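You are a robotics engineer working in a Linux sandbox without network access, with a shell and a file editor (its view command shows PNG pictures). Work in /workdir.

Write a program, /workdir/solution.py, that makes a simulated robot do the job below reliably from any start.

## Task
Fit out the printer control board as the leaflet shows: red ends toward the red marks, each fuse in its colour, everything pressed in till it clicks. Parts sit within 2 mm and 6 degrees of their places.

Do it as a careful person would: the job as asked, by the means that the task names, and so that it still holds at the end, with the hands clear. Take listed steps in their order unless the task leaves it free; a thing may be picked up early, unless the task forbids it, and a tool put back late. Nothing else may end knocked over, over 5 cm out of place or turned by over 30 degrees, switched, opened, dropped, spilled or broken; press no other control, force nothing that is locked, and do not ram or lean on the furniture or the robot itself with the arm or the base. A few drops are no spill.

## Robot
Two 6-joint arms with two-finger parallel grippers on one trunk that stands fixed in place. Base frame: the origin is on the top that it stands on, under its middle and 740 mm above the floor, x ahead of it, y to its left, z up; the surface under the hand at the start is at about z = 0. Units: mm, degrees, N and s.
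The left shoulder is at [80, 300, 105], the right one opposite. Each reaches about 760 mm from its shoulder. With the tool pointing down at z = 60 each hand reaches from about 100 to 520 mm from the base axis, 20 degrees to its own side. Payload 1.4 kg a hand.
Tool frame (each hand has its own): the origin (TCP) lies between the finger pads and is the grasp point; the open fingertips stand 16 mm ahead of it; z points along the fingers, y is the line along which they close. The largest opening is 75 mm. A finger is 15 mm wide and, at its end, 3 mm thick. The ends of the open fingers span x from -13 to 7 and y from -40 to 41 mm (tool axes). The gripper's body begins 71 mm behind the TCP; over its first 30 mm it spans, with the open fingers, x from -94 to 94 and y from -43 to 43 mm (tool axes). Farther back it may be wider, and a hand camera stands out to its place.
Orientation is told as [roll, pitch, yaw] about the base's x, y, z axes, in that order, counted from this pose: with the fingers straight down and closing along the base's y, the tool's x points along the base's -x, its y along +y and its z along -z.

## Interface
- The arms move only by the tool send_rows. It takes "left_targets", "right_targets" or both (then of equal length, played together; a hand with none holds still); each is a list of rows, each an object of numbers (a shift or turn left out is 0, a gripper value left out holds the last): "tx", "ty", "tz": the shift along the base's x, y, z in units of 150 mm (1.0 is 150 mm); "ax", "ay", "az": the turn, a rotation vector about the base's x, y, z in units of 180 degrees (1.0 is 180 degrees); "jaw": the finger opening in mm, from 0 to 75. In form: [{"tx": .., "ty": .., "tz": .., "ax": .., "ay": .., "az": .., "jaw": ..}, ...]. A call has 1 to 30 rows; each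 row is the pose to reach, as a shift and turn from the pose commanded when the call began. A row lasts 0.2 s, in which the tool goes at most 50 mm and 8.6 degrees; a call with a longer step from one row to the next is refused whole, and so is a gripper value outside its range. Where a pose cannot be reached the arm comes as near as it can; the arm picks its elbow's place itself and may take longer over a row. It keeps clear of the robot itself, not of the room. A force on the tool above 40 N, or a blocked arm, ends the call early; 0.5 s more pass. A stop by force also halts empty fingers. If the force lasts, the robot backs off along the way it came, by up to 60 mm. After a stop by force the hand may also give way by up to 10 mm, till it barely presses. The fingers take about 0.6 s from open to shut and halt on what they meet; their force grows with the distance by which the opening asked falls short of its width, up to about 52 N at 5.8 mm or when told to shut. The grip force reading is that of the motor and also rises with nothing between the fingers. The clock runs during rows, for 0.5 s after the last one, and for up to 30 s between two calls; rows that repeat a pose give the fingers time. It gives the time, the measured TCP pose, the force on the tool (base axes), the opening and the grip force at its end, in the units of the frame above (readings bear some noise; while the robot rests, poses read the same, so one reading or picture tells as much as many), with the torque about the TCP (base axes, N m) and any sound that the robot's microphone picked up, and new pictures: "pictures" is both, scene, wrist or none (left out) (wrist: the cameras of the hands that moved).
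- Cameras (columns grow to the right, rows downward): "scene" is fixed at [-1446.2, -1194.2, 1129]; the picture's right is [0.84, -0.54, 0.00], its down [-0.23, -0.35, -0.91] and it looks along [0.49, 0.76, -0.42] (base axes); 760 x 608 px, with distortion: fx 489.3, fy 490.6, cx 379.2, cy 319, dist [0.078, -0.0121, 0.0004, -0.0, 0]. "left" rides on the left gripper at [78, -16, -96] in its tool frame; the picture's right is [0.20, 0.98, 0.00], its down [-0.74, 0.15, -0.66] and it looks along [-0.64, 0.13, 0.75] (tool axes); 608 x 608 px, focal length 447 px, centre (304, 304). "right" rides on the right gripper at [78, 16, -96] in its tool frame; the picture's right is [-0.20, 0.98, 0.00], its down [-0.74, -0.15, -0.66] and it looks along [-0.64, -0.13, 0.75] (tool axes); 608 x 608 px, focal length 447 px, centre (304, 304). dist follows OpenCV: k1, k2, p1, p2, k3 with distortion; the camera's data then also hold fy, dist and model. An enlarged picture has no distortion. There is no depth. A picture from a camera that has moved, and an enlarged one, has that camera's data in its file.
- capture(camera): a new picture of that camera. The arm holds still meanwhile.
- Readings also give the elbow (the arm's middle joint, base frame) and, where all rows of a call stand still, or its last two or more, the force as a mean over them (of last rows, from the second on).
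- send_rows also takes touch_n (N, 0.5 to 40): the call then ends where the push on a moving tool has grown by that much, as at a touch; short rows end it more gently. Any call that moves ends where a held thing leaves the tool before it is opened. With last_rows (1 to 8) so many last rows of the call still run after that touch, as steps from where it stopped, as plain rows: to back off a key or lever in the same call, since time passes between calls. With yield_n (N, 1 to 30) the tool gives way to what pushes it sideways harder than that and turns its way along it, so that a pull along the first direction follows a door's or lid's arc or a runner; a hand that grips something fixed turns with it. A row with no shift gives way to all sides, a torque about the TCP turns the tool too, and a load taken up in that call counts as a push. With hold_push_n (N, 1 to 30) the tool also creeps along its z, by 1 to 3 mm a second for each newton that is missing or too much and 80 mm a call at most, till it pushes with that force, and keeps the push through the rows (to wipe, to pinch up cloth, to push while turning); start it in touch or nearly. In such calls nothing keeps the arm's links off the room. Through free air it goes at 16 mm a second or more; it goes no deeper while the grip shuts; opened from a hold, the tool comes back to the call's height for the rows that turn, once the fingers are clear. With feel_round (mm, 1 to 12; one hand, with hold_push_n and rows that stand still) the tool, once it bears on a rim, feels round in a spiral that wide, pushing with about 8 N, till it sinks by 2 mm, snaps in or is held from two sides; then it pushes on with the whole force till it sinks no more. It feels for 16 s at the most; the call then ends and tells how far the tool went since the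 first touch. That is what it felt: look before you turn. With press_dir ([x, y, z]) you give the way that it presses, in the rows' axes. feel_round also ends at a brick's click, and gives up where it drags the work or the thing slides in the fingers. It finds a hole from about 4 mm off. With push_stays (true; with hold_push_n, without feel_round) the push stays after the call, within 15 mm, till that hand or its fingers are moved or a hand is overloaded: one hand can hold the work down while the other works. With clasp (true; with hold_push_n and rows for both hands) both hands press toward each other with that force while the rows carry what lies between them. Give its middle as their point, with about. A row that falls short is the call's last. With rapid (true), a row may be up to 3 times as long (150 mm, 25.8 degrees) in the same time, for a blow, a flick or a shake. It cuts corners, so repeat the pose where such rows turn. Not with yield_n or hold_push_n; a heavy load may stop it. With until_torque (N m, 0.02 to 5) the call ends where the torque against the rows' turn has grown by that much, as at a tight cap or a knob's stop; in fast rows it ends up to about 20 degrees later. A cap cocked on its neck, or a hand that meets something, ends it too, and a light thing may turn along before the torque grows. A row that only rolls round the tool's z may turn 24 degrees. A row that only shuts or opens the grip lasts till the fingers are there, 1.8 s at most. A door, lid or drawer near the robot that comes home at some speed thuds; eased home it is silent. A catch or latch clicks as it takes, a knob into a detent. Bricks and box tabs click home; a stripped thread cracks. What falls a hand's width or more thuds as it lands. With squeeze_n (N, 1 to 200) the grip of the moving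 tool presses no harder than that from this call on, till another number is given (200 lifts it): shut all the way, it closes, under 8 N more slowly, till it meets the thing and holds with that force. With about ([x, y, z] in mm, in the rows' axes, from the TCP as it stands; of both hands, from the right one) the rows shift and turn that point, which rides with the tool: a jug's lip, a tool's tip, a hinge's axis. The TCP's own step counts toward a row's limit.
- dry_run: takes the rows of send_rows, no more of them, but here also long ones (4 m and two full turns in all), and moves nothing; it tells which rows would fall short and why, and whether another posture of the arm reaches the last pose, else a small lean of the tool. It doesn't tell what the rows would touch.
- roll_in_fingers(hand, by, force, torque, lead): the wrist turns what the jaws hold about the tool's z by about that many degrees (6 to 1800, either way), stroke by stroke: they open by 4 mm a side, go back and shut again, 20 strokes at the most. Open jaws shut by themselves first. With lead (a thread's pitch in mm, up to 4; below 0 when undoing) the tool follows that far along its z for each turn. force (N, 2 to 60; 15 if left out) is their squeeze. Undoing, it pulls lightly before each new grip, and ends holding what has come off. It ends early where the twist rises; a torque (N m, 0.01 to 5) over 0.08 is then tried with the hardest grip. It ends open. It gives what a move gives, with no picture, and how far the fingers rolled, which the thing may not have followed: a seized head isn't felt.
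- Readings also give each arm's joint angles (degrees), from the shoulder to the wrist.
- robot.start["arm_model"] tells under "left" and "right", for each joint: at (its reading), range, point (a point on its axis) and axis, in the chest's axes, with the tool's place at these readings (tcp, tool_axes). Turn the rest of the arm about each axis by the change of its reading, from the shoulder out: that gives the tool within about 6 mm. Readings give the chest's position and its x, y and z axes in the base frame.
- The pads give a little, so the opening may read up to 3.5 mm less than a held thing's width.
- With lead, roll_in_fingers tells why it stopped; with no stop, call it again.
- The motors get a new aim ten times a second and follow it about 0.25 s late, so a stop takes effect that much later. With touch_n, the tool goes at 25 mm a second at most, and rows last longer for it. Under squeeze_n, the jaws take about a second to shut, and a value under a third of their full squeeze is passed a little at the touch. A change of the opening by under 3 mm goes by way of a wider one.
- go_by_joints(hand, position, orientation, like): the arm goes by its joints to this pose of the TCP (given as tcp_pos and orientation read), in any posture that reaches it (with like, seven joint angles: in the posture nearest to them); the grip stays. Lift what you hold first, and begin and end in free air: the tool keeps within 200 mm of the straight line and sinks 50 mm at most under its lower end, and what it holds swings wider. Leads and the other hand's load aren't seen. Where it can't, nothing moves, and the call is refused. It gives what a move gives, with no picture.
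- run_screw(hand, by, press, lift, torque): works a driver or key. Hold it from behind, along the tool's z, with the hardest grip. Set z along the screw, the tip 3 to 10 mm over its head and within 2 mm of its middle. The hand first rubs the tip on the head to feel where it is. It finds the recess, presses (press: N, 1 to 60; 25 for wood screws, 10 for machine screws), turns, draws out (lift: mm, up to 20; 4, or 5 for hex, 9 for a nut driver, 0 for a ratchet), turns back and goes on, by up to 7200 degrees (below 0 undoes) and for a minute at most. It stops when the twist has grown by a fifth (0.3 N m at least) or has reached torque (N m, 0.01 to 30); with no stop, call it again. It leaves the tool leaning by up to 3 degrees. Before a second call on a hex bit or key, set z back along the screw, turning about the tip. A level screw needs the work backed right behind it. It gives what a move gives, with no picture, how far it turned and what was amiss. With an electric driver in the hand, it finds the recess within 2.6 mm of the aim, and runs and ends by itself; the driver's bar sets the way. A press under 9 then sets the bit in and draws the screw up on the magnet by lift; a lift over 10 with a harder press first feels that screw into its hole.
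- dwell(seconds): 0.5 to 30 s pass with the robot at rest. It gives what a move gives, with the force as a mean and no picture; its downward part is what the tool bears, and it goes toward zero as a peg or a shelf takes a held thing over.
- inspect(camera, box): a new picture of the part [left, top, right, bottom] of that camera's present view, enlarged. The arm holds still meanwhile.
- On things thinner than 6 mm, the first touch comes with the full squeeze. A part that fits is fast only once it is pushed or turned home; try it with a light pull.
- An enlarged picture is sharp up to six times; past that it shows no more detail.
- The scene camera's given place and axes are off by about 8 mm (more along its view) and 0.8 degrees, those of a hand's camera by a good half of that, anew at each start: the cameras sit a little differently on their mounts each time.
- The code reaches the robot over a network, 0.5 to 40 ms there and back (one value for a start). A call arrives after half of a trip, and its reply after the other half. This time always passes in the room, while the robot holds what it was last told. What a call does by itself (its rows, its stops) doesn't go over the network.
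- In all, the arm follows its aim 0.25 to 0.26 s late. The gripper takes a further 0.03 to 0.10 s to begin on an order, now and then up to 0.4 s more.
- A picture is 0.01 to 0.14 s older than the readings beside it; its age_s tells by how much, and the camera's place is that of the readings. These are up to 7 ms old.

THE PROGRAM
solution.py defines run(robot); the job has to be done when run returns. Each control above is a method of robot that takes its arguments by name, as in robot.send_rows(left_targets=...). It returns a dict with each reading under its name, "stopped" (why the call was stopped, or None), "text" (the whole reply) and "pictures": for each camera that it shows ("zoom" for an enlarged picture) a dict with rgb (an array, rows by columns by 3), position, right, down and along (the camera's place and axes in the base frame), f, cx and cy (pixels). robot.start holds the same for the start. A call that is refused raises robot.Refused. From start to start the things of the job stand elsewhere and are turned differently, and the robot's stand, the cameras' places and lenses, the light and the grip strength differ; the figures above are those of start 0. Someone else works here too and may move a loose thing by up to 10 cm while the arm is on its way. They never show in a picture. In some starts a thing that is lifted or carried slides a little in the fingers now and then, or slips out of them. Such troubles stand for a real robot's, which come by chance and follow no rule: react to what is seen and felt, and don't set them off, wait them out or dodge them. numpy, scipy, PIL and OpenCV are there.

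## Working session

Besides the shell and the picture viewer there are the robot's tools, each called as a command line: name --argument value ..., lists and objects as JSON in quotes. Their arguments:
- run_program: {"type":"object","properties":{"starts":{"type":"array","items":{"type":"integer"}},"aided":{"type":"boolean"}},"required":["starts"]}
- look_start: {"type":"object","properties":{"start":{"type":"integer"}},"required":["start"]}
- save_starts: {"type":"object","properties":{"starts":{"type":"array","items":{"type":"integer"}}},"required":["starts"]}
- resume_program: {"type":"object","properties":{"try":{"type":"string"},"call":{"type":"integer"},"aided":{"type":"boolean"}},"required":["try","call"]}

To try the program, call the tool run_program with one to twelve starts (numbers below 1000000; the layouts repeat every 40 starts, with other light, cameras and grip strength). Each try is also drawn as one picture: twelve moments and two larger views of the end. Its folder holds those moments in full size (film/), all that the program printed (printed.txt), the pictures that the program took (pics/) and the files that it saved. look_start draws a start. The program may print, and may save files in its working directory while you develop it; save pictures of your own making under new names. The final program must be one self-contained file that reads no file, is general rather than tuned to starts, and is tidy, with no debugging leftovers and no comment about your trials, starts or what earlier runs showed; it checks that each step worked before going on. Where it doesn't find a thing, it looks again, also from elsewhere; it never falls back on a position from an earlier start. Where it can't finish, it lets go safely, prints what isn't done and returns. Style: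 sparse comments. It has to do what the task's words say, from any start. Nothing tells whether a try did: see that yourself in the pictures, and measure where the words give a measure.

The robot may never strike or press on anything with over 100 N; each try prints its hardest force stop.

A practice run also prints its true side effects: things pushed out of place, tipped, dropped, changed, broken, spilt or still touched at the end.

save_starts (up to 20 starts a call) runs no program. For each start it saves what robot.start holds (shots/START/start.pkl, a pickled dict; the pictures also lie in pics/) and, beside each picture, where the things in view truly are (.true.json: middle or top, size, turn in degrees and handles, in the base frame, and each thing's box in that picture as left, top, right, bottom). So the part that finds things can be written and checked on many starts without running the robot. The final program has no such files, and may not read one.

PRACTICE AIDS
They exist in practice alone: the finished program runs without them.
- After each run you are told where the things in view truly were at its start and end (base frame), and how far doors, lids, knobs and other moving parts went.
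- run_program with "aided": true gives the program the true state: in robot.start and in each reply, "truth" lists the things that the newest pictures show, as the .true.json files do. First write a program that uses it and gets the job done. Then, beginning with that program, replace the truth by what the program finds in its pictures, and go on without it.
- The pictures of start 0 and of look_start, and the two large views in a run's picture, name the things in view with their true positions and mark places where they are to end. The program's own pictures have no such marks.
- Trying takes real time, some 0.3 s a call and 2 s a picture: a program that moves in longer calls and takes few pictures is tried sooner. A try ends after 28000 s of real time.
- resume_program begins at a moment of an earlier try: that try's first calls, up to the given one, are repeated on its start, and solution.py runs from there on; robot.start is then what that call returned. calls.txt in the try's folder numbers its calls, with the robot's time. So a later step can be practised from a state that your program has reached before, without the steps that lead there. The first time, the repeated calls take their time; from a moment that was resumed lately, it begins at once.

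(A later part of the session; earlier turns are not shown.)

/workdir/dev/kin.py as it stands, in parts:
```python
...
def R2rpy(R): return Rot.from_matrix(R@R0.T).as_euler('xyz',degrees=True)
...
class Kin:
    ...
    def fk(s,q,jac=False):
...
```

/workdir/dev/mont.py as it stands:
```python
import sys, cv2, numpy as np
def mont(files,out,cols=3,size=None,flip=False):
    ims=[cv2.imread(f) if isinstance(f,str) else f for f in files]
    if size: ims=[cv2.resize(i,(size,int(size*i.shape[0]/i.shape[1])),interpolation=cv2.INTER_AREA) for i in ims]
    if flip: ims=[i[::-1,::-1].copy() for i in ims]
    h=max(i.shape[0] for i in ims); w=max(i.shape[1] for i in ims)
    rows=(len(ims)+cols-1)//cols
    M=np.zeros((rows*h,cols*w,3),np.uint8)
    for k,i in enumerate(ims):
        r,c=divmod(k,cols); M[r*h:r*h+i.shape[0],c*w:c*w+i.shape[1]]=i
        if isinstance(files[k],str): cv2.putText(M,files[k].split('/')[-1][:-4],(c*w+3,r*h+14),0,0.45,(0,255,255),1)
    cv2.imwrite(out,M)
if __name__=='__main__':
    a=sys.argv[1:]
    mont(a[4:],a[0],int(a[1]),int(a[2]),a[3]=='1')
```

run_program --starts '[0,1,2,3]' --aided true

```text
start 0: the program ran to its end; ended at 9 s after 18 calls; force stops 0; side effects: none; picture: runs/008_start0/film.png
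truly, at the start (base frame, mm): control board middle [347.0, 66.0, 25.0], turned -2.0 degrees; stepper driver middle [407.0, 178.0, 11.0], turned -31.0 degrees; stepper driver middle [461.0, 245.0, 17.0], turned 98.0 degrees; stepper driver middle [401.0, 357.0, 17.0], turned 124.0 degrees; terminal block middle [272.0, -81.0, 12.0], turned 158.0 degrees; fan bridge middle [418.0, -288.0, 25.0], turned -127.0 degrees; driver tray middle [368.0, 338.0, 7.0], turned -91.0 degrees; fuse tray middle [346.0, -257.0, 7.0], turned -85.0 degrees; control board leaflet middle [616.0, 105.0, 133.0], turned -95.0 degrees; label feeder middle [319.0, -660.0, 38.0], turned -90.0 degrees; shipping label middle [286.0, -660.0, 75.0], turned -90.0 degrees; cable clip packet middle [148.0, -625.0, 13.0], turned -86.0 degrees
truly, at the end (base frame, mm): control board middle [347.0, 66.0, 25.0], turned -2.0 degrees; terminal block middle [272.0, -81.0, 12.0], turned 158.0 degrees; terminal block middle [272.0, -240.0, 18.0], turned -31.0 degrees; fan bridge middle [418.0, -288.0, 25.0], turned -127.0 degrees; cable clip packet middle [148.0, -625.0, 13.0], turned -86.0 degrees; printed pulley middle [48.0, -630.0, 13.0], turned -90.0 degrees; driver tray middle [368.0, 338.0, 7.0], turned -91.0 degrees; shipping label middle [286.0, -660.0, 75.0], turned -90.0 degrees; fuse tray middle [346.0, -257.0, 7.0], turned -85.0 degrees; label feeder middle [319.0, -660.0, 38.0], turned -90.0 degrees; printed house middle [148.0, -720.0, 20.0], turned -96.0 degrees; printed cube middle [48.0, -720.0, 18.0], turned -82.0 degrees; green wiping cloth middle [106.0, 782.0, 23.0], its own corners [[67.0, 887.0, 2.0], [71.0, 799.0, 1.0], [171.0, 703.0, 1.0], [78.0, 828.0, 24.0]], 18% lying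 open
refused left [np.float64(243.84776310850236), np.float64(116.15223689149767), 230] it found no way there; nothing moved
refused left [np.float64(259.1715552109343), np.float64(467.1247785185002), 230] it found no way there; nothing moved
refused left [np.float64(320.0), np.float64(300.0), 260] it found no way there; nothing moved
refused right [np.float64(243.84776310850236), np.float64(-116.15223689149767), 230] it found no way there; nothing moved
refused right [np.float64(259.1715552109343), np.float64(-467.1247785185002), 230] it found no way there; nothing moved
refused right [np.float64(320.0), np.float64(-300.0), 260] it found no way there; nothing moved

start 1: the program ran to its end; ended at 10 s after 18 calls; force stops 0; side effects: none; picture: runs/008_start1/film.png
truly, at the start (base frame, mm): control board middle [380.0, 180.0, 25.0], turned -16.0 degrees; stepper driver middle [208.0, 345.0, 11.0], turned -66.0 degrees; stepper driver middle [258.0, 324.0, 17.0], turned -179.0 degrees; stepper driver middle [487.0, 425.0, 11.0], turned -137.0 degrees; red fuse middle [340.0, -238.0, 8.0], turned 83.0 degrees; blue fuse middle [171.0, -68.0, 2.0], turned -98.0 degrees; terminal block middle [346.0, -329.0, 12.0], turned 175.0 degrees; terminal block middle [333.0, 30.0, 12.0], turned -127.0 degrees; fan bridge middle [418.0, -247.0, 25.0], turned -91.0 degrees; fuse tray middle [350.0, -140.0, 7.0], turned -90.0 degrees; driver tray middle [348.0, 455.0, 7.0], turned -90.0 degrees; control board leaflet middle [618.0, 160.0, 133.0], turned -90.0 degrees; label feeder middle [319.0, -560.0, 38.0], turned -90.0 degrees; shipping label middle [286.0, -560.0, 75.0], turned -90.0 degrees; cable clip packet middle [148.0, -525.0,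 13.0], turned -86.0 degrees; printed house middle [148.0, -620.0, 20.0], turned -96.0 degrees
truly, at the end (base frame, mm): control board middle [380.0, 180.0, 25.0], turned -16.0 degrees; stepper driver middle [208.0, 345.0, 11.0], turned -66.0 degrees; stepper driver middle [258.0, 324.0, 17.0], turned -179.0 degrees; stepper driver middle [487.0, 425.0, 11.0], turned -137.0 degrees; stepper driver middle [147.0, 378.0, 11.0], turned 134.0 degrees; terminal block middle [333.0, 30.0, 12.0], turned -127.0 degrees; wireless module middle [426.0, -11.0, 13.0], turned -176.0 degrees; fan bridge middle [418.0, -247.0, 25.0], turned -91.0 degrees; cable clip packet middle [148.0, -525.0, 13.0], turned -86.0 degrees; printed pulley middle [48.0, -530.0, 13.0], turned -90.0 degrees; shipping label middle [286.0, -560.0, 75.0], turned -90.0 degrees; printed house middle [148.0, -620.0, 20.0], turned -96.0 degrees; printed cube middle [48.0, -620.0, 18.0], turned -82.0 degrees; label feeder middle [319.0, -560.0, 38.0], turned -90.0 degrees; driver tray middle [348.0, 455.0, 7.0], turned -90.0 degrees; white carton left wall middle [133.0, -765.0, 9.0], turned to 2.0 degrees (shut 90.0, open 0.0)
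truly, parts that move: white carton left wall turns from 90 (shut) to 0 (open) degrees: 2 at the start, 2 to 2 on the way, 2 at the end
refused left [np.float64(243.84776310850236), np.float64(116.15223689149767), 230] it found no way there; nothing moved
refused left [np.float64(259.1715552109343), np.float64(467.1247785185002), 230] it found no way there; nothing moved
refused left [np.float64(320.0), np.float64(300.0), 260] it found no way there; nothing moved
refused right [np.float64(243.84776310850236), np.float64(-116.15223689149767), 230] it found no way there; nothing moved
refused right [np.float64(259.1715552109343), np.float64(-467.1247785185002), 230] it found no way there; nothing moved
refused right [np.float64(320.0), np.float64(-300.0), 260] it found no way there; nothing moved

start 2: the program ran to its end; ended at 9 s after 18 calls; force stops 0; side effects: none; picture: runs/008_start2/film.png
truly, at the start (base frame, mm): control board middle [344.0, 47.0, 25.0], turned 5.0 degrees; stepper driver middle [508.0, 344.0, 11.0], turned 94.0 degrees; stepper driver middle [505.0, 261.0, 11.0], turned -174.0 degrees; wireless module middle [126.0, -158.0, 7.0], turned 21.0 degrees; fan bridge middle [265.0, -442.0, 25.0], turned 65.0 degrees; fuse tray middle [295.0, -268.0, 7.0], turned -88.0 degrees; driver tray middle [253.0, 344.0, 7.0], turned -99.0 degrees; control board leaflet middle [572.0, -15.0, 133.0], turned -91.0 degrees; label feeder middle [269.0, -710.0, 38.0], turned -90.0 degrees; shipping label middle [236.0, -710.0, 75.0], turned -90.0 degrees
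truly, at the end (base frame, mm): control board middle [344.0, 47.0, 25.0], turned 5.0 degrees; stepper driver middle [356.0, 453.0, 17.0], turned 180.0 degrees; terminal block middle [231.0, -210.0, 18.0], turned 177.0 degrees; wireless module middle [126.0, -158.0, 7.0], turned 21.0 degrees; fan bridge middle [265.0, -442.0, 25.0], turned 65.0 degrees; driver tray middle [253.0, 344.0, 7.0], turned -99.0 degrees; fuse tray middle [295.0, -268.0, 7.0], turned -88.0 degrees; cable clip packet middle [98.0, -675.0, 13.0], turned -86.0 degrees; shipping label middle [236.0, -710.0, 75.0], turned -90.0 degrees; printed pulley middle [-2.0, -680.0, 13.0], turned -90.0 degrees; green wiping cloth middle [56.0, 732.0, 23.0], its own corners [[17.0, 837.0, 2.0], [21.0, 749.0, 1.0], [121.0, 653.0, 1.0], [28.0, 778.0, 24.0]], 18% lying open; label feeder middle [269.0, -710.0, 38.0], turned -90.0 degrees; printed house middle [98.0, -770.0, 20.0], turned -96.0 degrees; printed cube middle [-2.0, -770.0, 18.0], turned -82.0 degrees; cloth tray middle [338.0, 725.0, 13.0], turned -90.0 degrees
refused left [np.float64(243.84776310850236), np.float64(116.15223689149767), 230] it found no way there; nothing moved
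refused left [np.float64(259.1715552109343), np.float64(467.1247785185002), 230] it found no way there; nothing moved
refused left [np.float64(320.0), np.float64(300.0), 260] it found no way there; nothing moved
refused right [np.float64(243.84776310850236), np.float64(-116.15223689149767), 230] it found no way there; nothing moved
refused right [np.float64(259.1715552109343), np.float64(-467.1247785185002), 230] it found no way there; nothing moved
refused right [np.float64(320.0), np.float64(-300.0), 260] it found no way there; nothing moved

start 3: the program ran to its end; ended at 9 s after 18 calls; force stops 0; side effects: none; picture: runs/008_start3/film.png
truly, at the start (base frame, mm): control board middle [244.0, -56.0, 25.0], turned -35.0 degrees; stepper driver middle [424.0, 357.0, 17.0], turned 97.0 degrees; stepper driver middle [345.0, 354.0, 17.0], turned -91.0 degrees; stepper driver middle [312.0, 216.0, 17.0], turned 1.0 degrees; stepper driver middle [289.0, 273.0, 17.0], turned 25.0 degrees; stepper driver middle [430.0, -17.0, 11.0], turned -45.0 degrees; red fuse middle [394.0, -247.0, 8.0], turned -2.0 degrees; blue fuse middle [486.0, -24.0, 2.0], turned -137.0 degrees; terminal block middle [399.0, -112.0, 12.0], turned 109.0 degrees; terminal block middle [402.0, -168.0, 12.0], turned -139.0 degrees; wireless module middle [165.0, -302.0, 7.0], turned 9.0 degrees; fan bridge middle [389.0, -478.0, 25.0], turned -114.0 degrees; driver tray middle [364.0, 225.0, 7.0], turned -91.0 degrees; fuse tray middle [365.0, -376.0, 7.0], turned -95.0 degrees; control board leaflet middle [616.0, -22.0, 133.0], turned -91.0 degrees; cloth tray middle [388.0, 675.0, 13.0], turned -90.0 degrees
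truly, at the end (base frame, mm): control board middle [244.0, -56.0, 25.0], turned -35.0 degrees; stepper driver middle [424.0, 357.0, 17.0], turned 97.0 degrees; stepper driver middle [345.0, 354.0, 17.0], turned -91.0 degrees; stepper driver middle [312.0, 216.0, 17.0], turned 1.0 degrees; stepper driver middle [289.0, 273.0, 17.0], turned 25.0 degrees; stepper driver middle [430.0, -17.0, 11.0], turned -45.0 degrees; red fuse middle [394.0, -247.0, 8.0], turned -2.0 degrees; blue fuse middle [486.0, -24.0, 2.0], turned -137.0 degrees; terminal block middle [399.0, -112.0, 12.0], turned 109.0 degrees; terminal block middle [402.0, -168.0, 12.0], turned -139.0 degrees; wireless module middle [165.0, -302.0, 7.0], turned 9.0 degrees; fan bridge middle [389.0, -478.0, 25.0], turned -114.0 degrees; fuse tray middle [365.0, -376.0, 7.0], turned -95.0 degrees; green wiping cloth middle [106.0, 682.0, 23.0], its own corners [[67.0, 787.0, 2.0], [71.0, 699.0, 1.0], [171.0, 603.0, 1.0], [78.0, 728.0, 24.0]], 18% lying open; driver tray middle [364.0, 225.0, 7.0], turned -91.0 degrees; cable clip packet middle [148.0, -725.0, 13.0], turned -86.0 degrees
refused left [np.float64(243.84776310850236), np.float64(116.15223689149767), 230] it found no way there; nothing moved
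refused left [np.float64(259.1715552109343), np.float64(467.1247785185002), 230] it found no way there; nothing moved
refused left [np.float64(320.0), np.float64(300.0), 260] it found no way there; nothing moved
refused right [np.float64(243.84776310850236), np.float64(-116.15223689149767), 230] it found no way there; nothing moved
refused right [np.float64(259.1715552109343), np.float64(-467.1247785185002), 230] it found no way there; nothing moved
refused right [np.float64(320.0), np.float64(-300.0), 260] it found no way there; nothing moved
```

```bash
ls /workdir/runs
```

```text
003_start1
004_start0
005_start0
006_start0
007_start0
008_start0
008_start1
008_start2
008_start3
```

```bash
cd /workdir; cat > solution.py <<'EOF'
import numpy as np, pickle, json
def run(robot):
    T=[]
    def go(h,r,b,z,pitch):
        s=1 if h=='left' else -1
        b=b*s
        p=[60+r*np.cos(np.radians(b)),s*300+r*np.sin(np.radians(b)),z]
        try:
            robot.go_by_joints(hand=h,position=[float(v) for v in p],orientation=[0,pitch,b])
        except robot.Refused as e: print('refused',h,r,b); return
        r=robot.capture(camera=h)
        T.append(r.get('truth'))
    T.append(robot.start['truth'])
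    robot.send_rows(left_targets=[dict(jaw=0)],right_targets=[dict(jaw=0)])
    for h in ('left','right'):
        go(h,300,-45,230,-20)
        go(h,180,-75,160,0)
        go(h,140,-10,160,0)
        go(h,140,60,160,0)
        go(h,300,40,230,-20)
        go(h,300,0,230,-20)
        go(h,140,30,160,0) if h=='left' else 0
    json.dump(T,open('truth.json','w'))
EOF
```

```text
(no output)
```

run_program --starts '[4]' --aided true

```text
start 4: the program ran to its end; ended at 17 s after 27 calls; force stops 0; side effects: none; picture: runs/009_start4/film.png
truly, at the start (base frame, mm): control board middle [283.0, 160.0, 25.0], turned -14.0 degrees; stepper driver middle [442.0, 370.0, 17.0], turned 88.0 degrees; stepper driver middle [433.0, 268.0, 11.0], turned -110.0 degrees; stepper driver middle [459.0, 197.0, 11.0], turned -102.0 degrees; stepper driver middle [353.0, 544.0, 17.0], turned -138.0 degrees; stepper driver middle [614.0, 422.0, 11.0], turned -130.0 degrees; terminal block middle [363.0, 28.0, 12.0], turned -104.0 degrees; terminal block middle [301.0, -207.0, 18.0], turned 12.0 degrees; wireless module middle [186.0, -84.0, 11.0], turned -111.0 degrees; fan bridge middle [364.0, -172.0, 28.0], turned -91.0 degrees; fuse tray middle [314.0, -171.0, 7.0], turned -91.0 degrees; driver tray middle [348.0, 455.0, 7.0], turned -90.0 degrees; control board leaflet middle [624.0, 172.0, 133.0], turned -89.0 degrees; label feeder middle [319.0, -560.0, 38.0], turned -90.0 degrees; shipping label middle [286.0, -560.0, 75.0], turned -90.0 degrees; cable clip packet middle [148.0, -525.0, 13.0], turned -86.0 degrees
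truly, at the end (base frame, mm): control board middle [283.0, 160.0, 25.0], turned -14.0 degrees; stepper driver middle [442.0, 370.0, 17.0], turned 88.0 degrees; stepper driver middle [433.0, 268.0, 11.0], turned -110.0 degrees; stepper driver middle [459.0, 197.0, 11.0], turned -102.0 degrees; stepper driver middle [353.0, 544.0, 17.0], turned -138.0 degrees; stepper driver middle [614.0, 422.0, 11.0], turned -130.0 degrees; terminal block middle [301.0, -207.0, 18.0], turned 12.0 degrees; wireless module middle [186.0, -84.0, 11.0], turned -111.0 degrees; fan bridge middle [364.0, -172.0, 28.0], turned -91.0 degrees; driver tray middle [348.0, 455.0, 7.0], turned -90.0 degrees; fuse tray middle [314.0, -171.0, 7.0], turned -91.0 degrees; shipping label middle [286.0, -560.0, 75.0], turned -90.0 degrees; label feeder middle [319.0, -560.0, 38.0], turned -90.0 degrees; cable clip packet middle [148.0, -525.0, 13.0], turned -86.0 degrees; printed house middle [148.0, -620.0, 20.0], turned -96.0 degrees; printed pulley middle [48.0, -530.0, 13.0], turned -90.0 degrees
```

```bash
cd /workdir/runs/009_start4/pics; python3 /workdir/dev/mont.py /tmp/m.png 4 400 1 $(ls *_left.png *_right.png | grep -v 000_ | head -13)
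```

```text
(no output)
```

View /tmp/m.png

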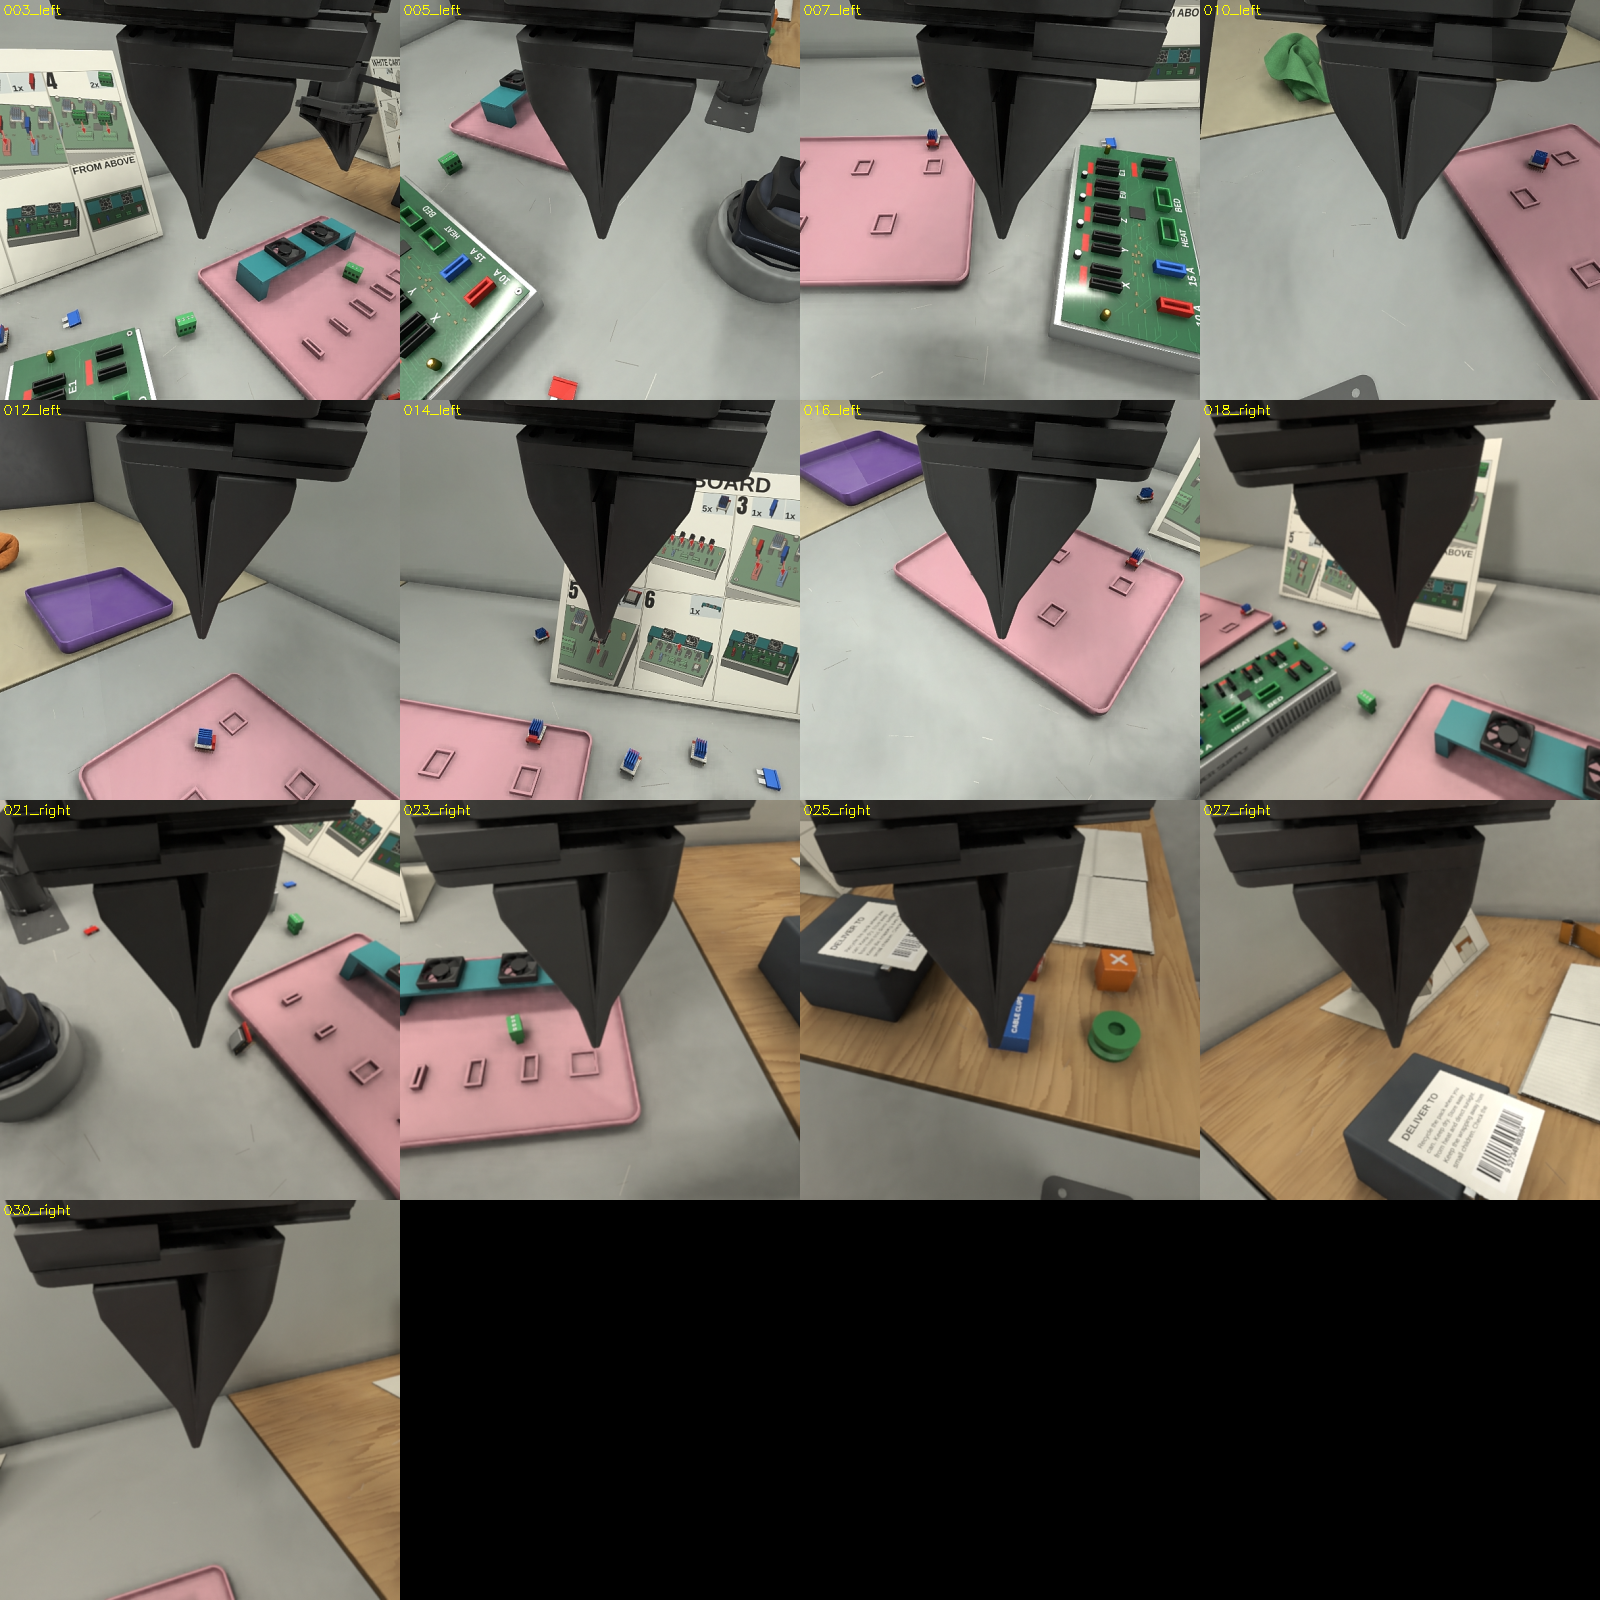

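```bash
cd /workdir/dev; cat > sv.py <<'EOF'
from kin import *
import cv2
np.set_printoptions(precision=0,suppress=True,linewidth=200)
d=pickle.load(open('../shots/0/start.pkl','rb'))
def cam(h):
    s=1 if h=='left' else -1
    Rc=np.array([[0.2*s,0.98,0],[-0.74,0.15*s,-0.66],[-0.64,0.13*s,0.75]]).T
    u,_,vt=np.linalg.svd(Rc); return u@vt,np.array([78,-16*s,-96.])
for h in ['left']:
    k=Kin(d['arm_model'][h]); Rc,tc=cam(h)
    rng=np.random.default_rng(0)
    out=[]
    for q2 in range(-20,60,10):
      for q3 in range(20,120,10):
        for q5 in (85,):
          for q6 in (50,60,70,90,110,120,130):
            for q7 in (-115,-90,0,90,115):
                q=[0,q2,q3,q5,q6,q7]
                p,R=k.fk(q); c=p+R@tc; a=R@Rc[:,2]
                # centre of the clear half
                m=R@Rc@np.array([0,-0.25,1]); m/=np.linalg.norm(m)
                ang=np.degrees(np.arccos(-m[2]))
                if ang<22 and p[2]>150: out.append((c[2],ang,q,c,p,c-m*c[2]/m[2]))
    out.sort(key=lambda x:-x[0])
    for o in out[:40]: print(round(o[0]),round(o[1]),o[2],o[3],o[4],o[5])
EOF
python3 sv.py
```

```text
513 20 [0, 0, 60, 85, 60, 115] [364. 175. 513.] [391. 182. 392.] [542. 105.   0.]
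509 20 [0, 10, 50, 85, 60, 115] [410. 175. 509.] [437. 182. 388.] [587. 105.  -0.]
509 20 [0, -10, 70, 85, 60, 115] [318. 175. 509.] [345. 182. 388.] [495. 105.   0.]
498 20 [0, 20, 40, 85, 60, 115] [454. 175. 498.] [481. 182. 376.] [627. 107.   0.]
498 20 [0, -20, 80, 85, 60, 115] [273. 175. 498.] [301. 182. 376.] [446. 107.   0.]
496 19 [0, 0, 60, 85, 70, 115] [376. 178. 496.] [402. 206. 377.] [550. 199.  -0.]
492 19 [0, 10, 50, 85, 70, 115] [422. 178. 492.] [447. 206. 373.] [594. 199.   0.]
492 19 [0, -10, 70, 85, 70, 115] [330. 178. 492.] [356. 206. 373.] [502. 199.   0.]
482 19 [0, 0, 70, 85, 50, 115] [375. 175. 482.] [381. 163. 358.] [448.  26.   0.]
480 19 [0, 20, 40, 85, 70, 115] [466. 178. 480.] [492. 206. 361.] [634. 198.   0.]
480 19 [0, -20, 80, 85, 70, 115] [286. 178. 480.] [311. 206. 361.] [454. 198.   0.]
478 20 [0, 30, 30, 85, 60, 115] [496. 175. 478.] [523. 182. 357.] [662. 109.   0.]
478 19 [0, 10, 60, 85, 50, 115] [421. 175. 478.] [427. 163. 354.] [493.  28.   0.]
478 19 [0, -10, 80, 85, 50, 115] [329. 175. 478.] [335. 163. 354.] [401.  28.   0.]
466 19 [0, 20, 50, 85, 50, 115] [466. 175. 466.] [471. 163. 342.] [536.  31.   0.]
466 19 [0, -20, 90, 85, 50, 115] [285. 175. 466.] [290. 163. 342.] [355.  31.  -0.]
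462 12 [0, 0, 70, 85, 60, 115] [385. 175. 462.] [390. 182. 338.] [459. 114.   0.]
460 19 [0, 30, 30, 85, 70, 115] [508. 178. 460.] [534. 206. 341.] [669. 197.   0.]
458 12 [0, 10, 60, 85, 60, 115] [430. 175. 458.] [436. 182. 334.] [504. 115.   0.]
458 12 [0, -10, 80, 85, 60, 115] [339. 175. 458.] [344. 182. 334.] [413. 115.   0.]
456 19 [0, 0, 70, 85, 120, -115] [356. 437. 456.] [390. 418. 338.] [512. 467.   0.]
452 19 [0, 10, 60, 85, 120, -115] [401. 437. 452.] [436. 418. 334.] [556. 466.   0.]
452 19 [0, -10, 80, 85, 120, -115] [310. 437. 452.] [344. 418. 334.] [464. 466.   0.]
452 20 [0, 40, 20, 85, 60, 115] [533. 175. 452.] [561. 182. 330.] [690. 113.   0.]
449 20 [0, 0, 70, 85, 60, 90] [335. 159. 449.] [372. 179. 332.] [497. 131.   0.]
446 19 [0, 30, 40, 85, 50, 115] [507. 175. 446.] [513. 163. 323.] [575.  37.   0.]
446 12 [0, 20, 50, 85, 60, 115] [475. 175. 446.] [480. 182. 322.] [547. 116.   0.]
446 12 [0, -20, 90, 85, 60, 115] [294. 175. 446.] [300. 182. 322.] [366. 116.   0.]
445 20 [0, 10, 60, 85, 60, 90] [381. 159. 445.] [418. 179. 328.] [541. 131.   0.]
445 20 [0, -10, 80, 85, 60, 90] [290. 159. 445.] [327. 179. 328.] [450. 131.   0.]
442 10 [0, 0, 70, 85, 70, 115] [394. 178. 442.] [398. 206. 321.] [466. 196.   0.]
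440 19 [0, 20, 50, 85, 120, -115] [446. 437. 440.] [481. 418. 322.] [596. 466.   0.]
440 19 [0, -20, 90, 85, 120, -115] [265. 437. 440.] [300. 418. 322.] [416. 466.   0.]
438 10 [0, 10, 60, 85, 70, 115] [440. 178. 438.] [444. 206. 317.] [511. 196.   0.]
438 10 [0, -10, 80, 85, 70, 115] [348. 178. 438.] [352. 206. 317.] [420. 196.   0.]
434 20 [0, 0, 70, 85, 110, -115] [366. 434. 434.] [398. 394. 321.] [514. 383.   0.]
434 19 [0, 40, 20, 85, 70, 115] [546. 178. 434.] [571. 206. 315.] [698. 196.   0.]
433 20 [0, 20, 50, 85, 60, 90] [426. 159. 433.] [463. 179. 316.] [581. 132.   0.]
433 20 [0, -20, 90, 85, 60, 90] [245. 159. 433.] [282. 179. 316.] [401. 132.   0.]
430 20 [0, 10, 60, 85, 110, -115] [411. 434. 430.] [444. 394. 317.] [559. 383.   0.]
```

```bash
cd /workdir/dev; cat > sv2.py <<'EOF'
from sv import cam,d
from kin import *
import cv2
im=cv2.imread('../runs/009_start4/pics/012_left.png'); 
m=np.ones((608,608),np.uint8)
cv2.fillPoly(m,[np.array([[290,235],[312,235],[345,330],[440,440],[440,608],[40,608],[55,470],[150,470],[160,420]])],0)
m[:15]=0;m[-15:]=0;m[:,:15]=0;m[:,-15:]=0
X,Y=np.meshgrid(np.arange(60,680,20),np.arange(-120,700,20)); G=np.c_[X.ravel(),Y.ravel(),0*X.ravel()+10]
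G=G[(np.hypot(G[:,0],G[:,1])>80)&(np.hypot(G[:,0]-40,G[:,1]-300)>80)&(np.hypot(G[:,0]-60,G[:,1]-300)<680)]
k=Kin(d['arm_model']['left']); Rc,tc=cam('left')
C=[]
for q1 in range(-90,70,15):
  for q2 in (-45,-30,-15,0,15):
    for s in (75,82,90):
      for q6,q7 in ((62,110),(118,-110),(55,90),(125,-90)):
        q=[q1,q2,s-q2,85,q6,q7]
        p,R=k.fk(q); c=p+R@tc
        if p[2]<(300 if p[0]>430 else 220): continue
        if min(np.hypot(*p[:2]),np.hypot(*c[:2]))<170 or p[1]<-40: continue
        D=(G-c)@(R@Rc); u=304+447*D[:,0]/D[:,2]; v=304+447*D[:,1]/D[:,2]
        ok=(D[:,2]>0)&(u>0)&(u<607)&(v>0)&(v<607); ok[ok]=m[v[ok].astype(int),u[ok].astype(int)]>0
        ok&=(c[2]/np.linalg.norm(G-c,axis=1))>np.cos(np.radians(38))
        C.append((q,ok,p,c))
w=np.ones(len(G))
cnt=np.zeros(len(G))
for i in range(7):
    b=max(C,key=lambda c:w[c[1]].sum()); cnt+=b[1]; w=0.15**cnt
    print(b[0],b[2],b[3],round((cnt>0).mean(),2),round((cnt>1).mean(),2))
    if i==4: print(G[cnt==0][:,:2].tolist())
EOF
python3 sv2.py | tail -8
```

```text
[15, 0, 75, 85, 62, 110] [343. 105. 306.] [339.  91. 430.] 0.39 0.0
[-45, 0, 82, 85, 55, 90] [362. 416. 282.] [360. 401. 406.] 0.71 0.04
[-75, -30, 105, 85, 62, 110] [220. 456. 271.] [235. 451. 395.] 0.85 0.17
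[15, 15, 60, 85, 62, 110] [409.  88. 297.] [405.  74. 421.] 0.9 0.45
[-45, 15, 60, 85, 55, 90] [416. 471. 308.] [403. 445. 429.] 0.94 0.62
[[60, -120], [80, -120], [100, -120], [120, -120], [140, -120], [440, -120], [460, -120], [480, -120], [500, -120], [520, -120], [540, -120], [560, -120], [580, -120], [60, -100], [80, -100], [100, -100], [120, -100], [140, -100], [560, -100], [580, -100], [600, -100], [60, -80], [80, -80], [100, -80], [120, -80], [140, -80], [60, -60], [80, -60], [100, -60], [120, -60], [140, -60], [80, -40], [100, -40], [120, -40], [80, -20], [100, -20], [120, -20], [100, 0], [120, 0], [80, 20], [100, 20], [80, 40], [100, 40], [60, 60], [80, 60], [100, 60], [60, 80], [80, 80], [60, 100], [80, 100], [60, 120], [80, 120], [60, 140], [380, 140], [400, 140], [60, 160], [360, 160], [60, 180], [660, 320], [620, 340], [640, 340], [660, 340], [640, 360], [660, 360], [660, 380], [60, 500], [100, 500], [60, 520], [80, 520], [100, 520], [60, 540], [80, 540], [100, 540], [60, 560]]
[30, 0, 75, 85, 62, 110] [283.  39. 306.] [275.  26. 430.] 0.98 0.69
[-30, -15, 97, 85, 118, -110] [216. 522. 261.] [190. 535. 382.] 0.99 0.84
```

```bash
cd /workdir; python3 -c "
import json,numpy as np,collections
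P=collections.defaultdict(list)
for s in range(40):
    t=json.load(open(f'shots/{s}/pics/000_scene.true.json'))['things']
    for x in t:
        P[x['name']].append(x['centre']+[x['yaw'],x['tilt'],s]+x['foot_top_z'] if 'tilt' in x else [0]*8)
for n,v in P.items():
    v=np.array(v); print(n,len(v),'x',v[:,0].min(),v[:,0].max(),'y',v[:,1].min(),v[:,1].max(),'tilts',dict(collections.Counter(v[:,4].astype(int).tolist())))
print([(int(a[0]),int(a[1]),int(a[3])) for a in P['control board']])
for n in ['stepper driver','terminal block','wireless module','red fuse','blue fuse','fan bridge']:
    for a in P[n]:
        if (n[-4:]=='fuse' and abs(a[4]-86)>2) or (n[-4:]!='fuse' and a[4]>4): print(n,a)
"
```

```text
control board 40 x 185.0 435.0 y -161.0 199.0 tilts {0: 40}
stepper driver 110 x 176.0 614.0 y -65.0 564.0 tilts {0: 106, 91: 1, 3: 2, 102: 1}
terminal block 60 x 106.0 531.0 y -597.0 70.0 tilts {0: 57, 90: 3}
fan bridge 40 x 229.0 482.0 y -562.0 144.0 tilts {2: 30, 0: 10}
driver tray 40 x 253.0 375.0 y 155.0 493.0 tilts {0: 40}
fuse tray 40 x 257.0 372.0 y -460.0 -70.0 tilts {0: 40}
control board leaflet 40 x 527.0 635.0 y -216.0 254.0 tilts {0: 40}
label feeder 35 x 269.0 319.0 y -710.0 -560.0 tilts {0: 35}
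shipping label 34 x 236.0 286.0 y -710.0 -560.0 tilts {0: 34}
cable clip packet 27 x 98.0 148.0 y -625.0 -525.0 tilts {0: 27}
red fuse 17 x 173.0 489.0 y -453.0 231.0 tilts {86: 16, 54: 1}
blue fuse 18 x 121.0 509.0 y -421.0 6.0 tilts {86: 17, 89: 1}
printed house 7 x 148.0 148.0 y -620.0 -620.0 tilts {0: 7}
wireless module 32 x 79.0 541.0 y -576.0 -40.0 tilts {0: 29, 62: 1, 8: 1, 2: 1}
cloth tray 7 x 388.0 388.0 y 575.0 725.0 tilts {0: 7}
printed pulley 7 x 48.0 48.0 y -530.0 -530.0 tilts {0: 7}
[(347, 66, -2), (380, 180, -16), (344, 47, 5), (244, -56, -35), (283, 160, -14), (259, 42, -31), (239, 141, -174), (254, -161, -156), (311, -57, -89), (303, -39, 70), (332, 147, -100), (214, 51, -92), (241, -19, -24), (238, -6, -33), (282, 35, 4), (318, 160, -90), (356, 168, -88), (380, -133, 42), (321, 29, -92), (245, 33, 98), (300, 100, 169), (314, 69, 164), (336, 171, -70), (318, 60, -90), (214, 120, 172), (214, -45, -177), (435, 51, -93), (344, 78, 29), (371, 99, -177), (278, 24, -168), (250, 125, -21), (233, 57, -142), (253, 199, 13), (333, 52, -89), (222, 145, -7), (342, 134, -179), (411, 65, -115), (367, 63, 168), (185, 53, 9), (318, 159, -93)]
stepper driver [245.0, 295.0, 8.0, -179.0, 91, 9, 0.0, 16.0]
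stepper driver [418.0, 197.0, 7.0, 103.0, 102, 14, -2.0, 17.0]
terminal block [214.0, -46.0, 7.0, 137.0, 90, 15, 0.0, 13.0]
terminal block [439.0, -60.0, 7.0, -20.0, 90, 23, 0.0, 13.0]
terminal block [271.0, -54.0, 7.0, 160.0, 90, 26, 0.0, 13.0]
wireless module [186.0, -84.0, 11.0, -111.0, 62, 4, -4.0, 27.0]
wireless module [312.0, -576.0, 12.0, 76.0, 8, 17, 3.0, 21.0]
red fuse [434.0, -95.0, 12.0, 90.0, 54, 33, 4.0, 20.0]
blue fuse [466.0, -209.0, 10.0, -175.0, 89, 24, 0.0, 19.0]
```

```bash
cd /workdir; (sed -n '1,/^if __name__/p' dev/kin.py | head -n -1; cat <<'EOF'
import json
def run(robot):
    T=[robot.start['truth']]; L=[]
    K={h:Kin(robot.start['arm_model'][h]) for h in ('left','right')}
    def go(h,q):
        p,R=K[h].fk(q)
        try:
            r=robot.go_by_joints(hand=h,position=p.tolist(),orientation=R2rpy(R).tolist(),like=[q[0],q[1],0]+q[2:])
        except robot.Refused as e: print('refused',h,q); return
        c=robot.capture(camera=h)
        T.append(c.get('truth')); L.append((h,q,{k:v for k,v in r.items() if k not in('pictures','truth','text')},{k:v for k,v in c['pictures'][h].items() if k!='rgb'}))
    robot.send_rows(left_targets=[dict(jaw=0,tz=.1*i,tx=-.2*i,ay=-.03*i) for i in (1,2,3)],right_targets=[dict(jaw=0,tz=.1*i,tx=-.2*i,ay=-.03*i) for i in (1,2,3)])
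    for h in ('left','right'):
        for q in ([-15,0,75,85,62,110],[35,-5,80,85,62,110],[15,15,60,85,62,110],[-45,15,60,85,55,90],[-45,-5,87,85,55,90],[-75,-30,105,85,62,110]): go(h,q)
    json.dump(T,open('truth.json','w')); pickle.dump(L,open('log.pkl','wb'))
EOF
) > solution.py
```

```text
(no output)
```

run_program --starts '[4,9]' --aided true

```text
start 4: the program ran to its end; ended at 16 s after 25 calls; force stops 0; side effects: none; picture: runs/010_start4/film.png
truly, at the start (base frame, mm): control board middle [283.0, 160.0, 25.0], turned -14.0 degrees; stepper driver middle [442.0, 370.0, 17.0], turned 88.0 degrees; stepper driver middle [433.0, 268.0, 11.0], turned -110.0 degrees; stepper driver middle [459.0, 197.0, 11.0], turned -102.0 degrees; stepper driver middle [353.0, 544.0, 17.0], turned -138.0 degrees; stepper driver middle [614.0, 422.0, 11.0], turned -130.0 degrees; terminal block middle [363.0, 28.0, 12.0], turned -104.0 degrees; terminal block middle [301.0, -207.0, 18.0], turned 12.0 degrees; wireless module middle [186.0, -84.0, 11.0], turned -111.0 degrees; fan bridge middle [364.0, -172.0, 28.0], turned -91.0 degrees; fuse tray middle [314.0, -171.0, 7.0], turned -91.0 degrees; driver tray middle [348.0, 455.0, 7.0], turned -90.0 degrees; control board leaflet middle [624.0, 172.0, 133.0], turned -89.0 degrees; label feeder middle [319.0, -560.0, 38.0], turned -90.0 degrees; shipping label middle [286.0, -560.0, 75.0], turned -90.0 degrees; cable clip packet middle [148.0, -525.0, 13.0], turned -86.0 degrees
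truly, at the end (base frame, mm): control board middle [283.0, 160.0, 25.0], turned -14.0 degrees; stepper driver middle [442.0, 370.0, 17.0], turned 88.0 degrees; stepper driver middle [433.0, 268.0, 11.0], turned -110.0 degrees; stepper driver middle [459.0, 197.0, 11.0], turned -102.0 degrees; stepper driver middle [353.0, 544.0, 17.0], turned -138.0 degrees; red fuse middle [118.0, 182.0, 2.0], turned -80.0 degrees; terminal block middle [363.0, 28.0, 12.0], turned -104.0 degrees; terminal block middle [301.0, -207.0, 18.0], turned 12.0 degrees; fan bridge middle [364.0, -172.0, 28.0], turned -91.0 degrees; shipping label middle [286.0, -560.0, 75.0], turned -90.0 degrees; label feeder middle [319.0, -560.0, 38.0], turned -90.0 degrees; cable clip packet middle [148.0, -525.0, 13.0], turned -86.0 degrees; driver tray middle [348.0, 455.0, 7.0], turned -90.0 degrees; printed house middle [148.0, -620.0, 20.0], turned -96.0 degrees; printed pulley middle [48.0, -530.0, 13.0], turned -90.0 degrees; printed cube middle [48.0, -620.0, 18.0], turned -82.0 degrees

start 9: the program ran to its end; ended at 16 s after 25 calls; force stops 0; side effects: none; picture: runs/010_start9/film.png
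truly, at the start (base frame, mm): control board middle [303.0, -39.0, 25.0], turned 70.0 degrees; stepper driver middle [445.0, 75.0, 11.0], turned -176.0 degrees; stepper driver middle [245.0, 295.0, 8.0], turned -179.0 degrees; stepper driver middle [372.0, 170.0, 17.0], turned 29.0 degrees; stepper driver middle [459.0, 208.0, 18.0], turned 87.0 degrees; stepper driver middle [471.0, 8.0, 11.0], turned 87.0 degrees; red fuse middle [471.0, -105.0, 2.0], turned -50.0 degrees; blue fuse middle [420.0, 5.0, 2.0], turned -86.0 degrees; terminal block middle [228.0, -187.0, 12.0], turned -151.0 degrees; terminal block middle [163.0, -243.0, 12.0], turned 60.0 degrees; wireless module middle [89.0, -453.0, 7.0], turned 121.0 degrees; fan bridge middle [434.0, -430.0, 25.0], turned 121.0 degrees; driver tray middle [362.0, 270.0, 7.0], turned -90.0 degrees; fuse tray middle [366.0, -350.0, 7.0], turned -88.0 degrees; control board leaflet middle [621.0, -22.0, 133.0], turned -90.0 degrees; cloth tray middle [388.0, 675.0, 13.0], turned -90.0 degrees
truly, at the end (base frame, mm): control board middle [303.0, -39.0, 25.0], turned 70.0 degrees; stepper driver middle [445.0, 75.0, 11.0], turned -176.0 degrees; stepper driver middle [245.0, 295.0, 8.0], turned -179.0 degrees; stepper driver middle [372.0, 170.0, 17.0], turned 29.0 degrees; stepper driver middle [459.0, 208.0, 18.0], turned 87.0 degrees; stepper driver middle [471.0, 8.0, 11.0], turned 87.0 degrees; red fuse middle [471.0, -105.0, 2.0], turned -50.0 degrees; blue fuse middle [420.0, 5.0, 2.0], turned -86.0 degrees; terminal block middle [228.0, -187.0, 12.0], turned -151.0 degrees; terminal block middle [163.0, -243.0, 12.0], turned 60.0 degrees; wireless module middle [89.0, -453.0, 7.0], turned 121.0 degrees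; fan bridge middle [434.0, -430.0, 25.0], turned 121.0 degrees; fuse tray middle [366.0, -350.0, 7.0], turned -88.0 degrees; green wiping cloth middle [106.0, 682.0, 23.0], its own corners [[67.0, 787.0, 2.0], [71.0, 699.0, 1.0], [171.0, 603.0, 1.0], [78.0, 728.0, 24.0]], 18% lying open; driver tray middle [362.0, 270.0, 7.0], turned -90.0 degrees; cable clip packet middle [148.0, -725.0, 13.0], turned -86.0 degrees
```

```bash
cd /workdir/runs/010_start9/pics; python3 /workdir/dev/mont.py /tmp/m.png 4 400 0 $(ls *_left.png *_right.png | grep -v 000_ | head -12)
```

```text
(no output)
```

View /tmp/m.png

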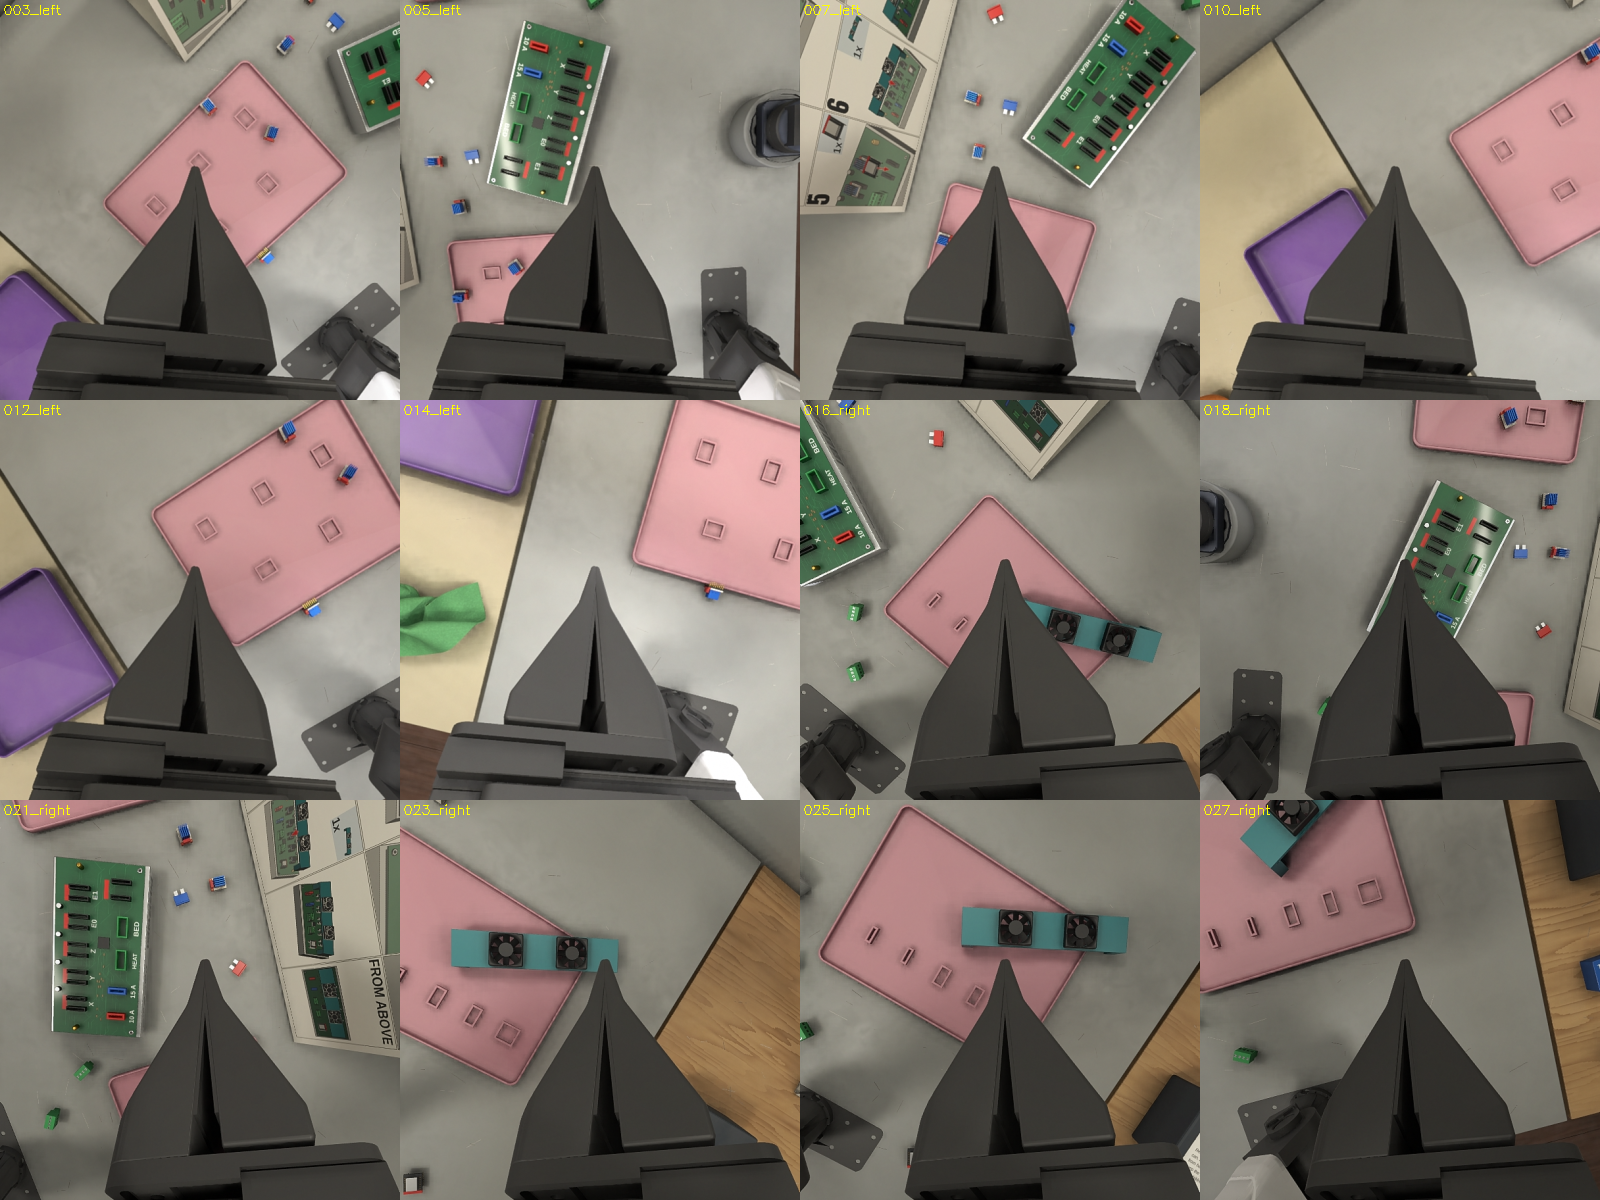

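```bash
cd /workdir; sed -i 's/\[-45,-5,87,85,55,90\],\[-75,-30,105,85,62,110\])/[-75,-30,105,85,62,110],[-25,-20,100,85,118,-110],[-5,10,65,85,118,-110])/' solution.py; tail -3 solution.py
```

```text
    for h in ('left','right'):
        for q in ([-15,0,75,85,62,110],[35,-5,80,85,62,110],[15,15,60,85,62,110],[-45,15,60,85,55,90],[-75,-30,105,85,62,110],[-25,-20,100,85,118,-110],[-5,10,65,85,118,-110]): go(h,q)
    json.dump(T,open('truth.json','w')); pickle.dump(L,open('log.pkl','wb'))
```

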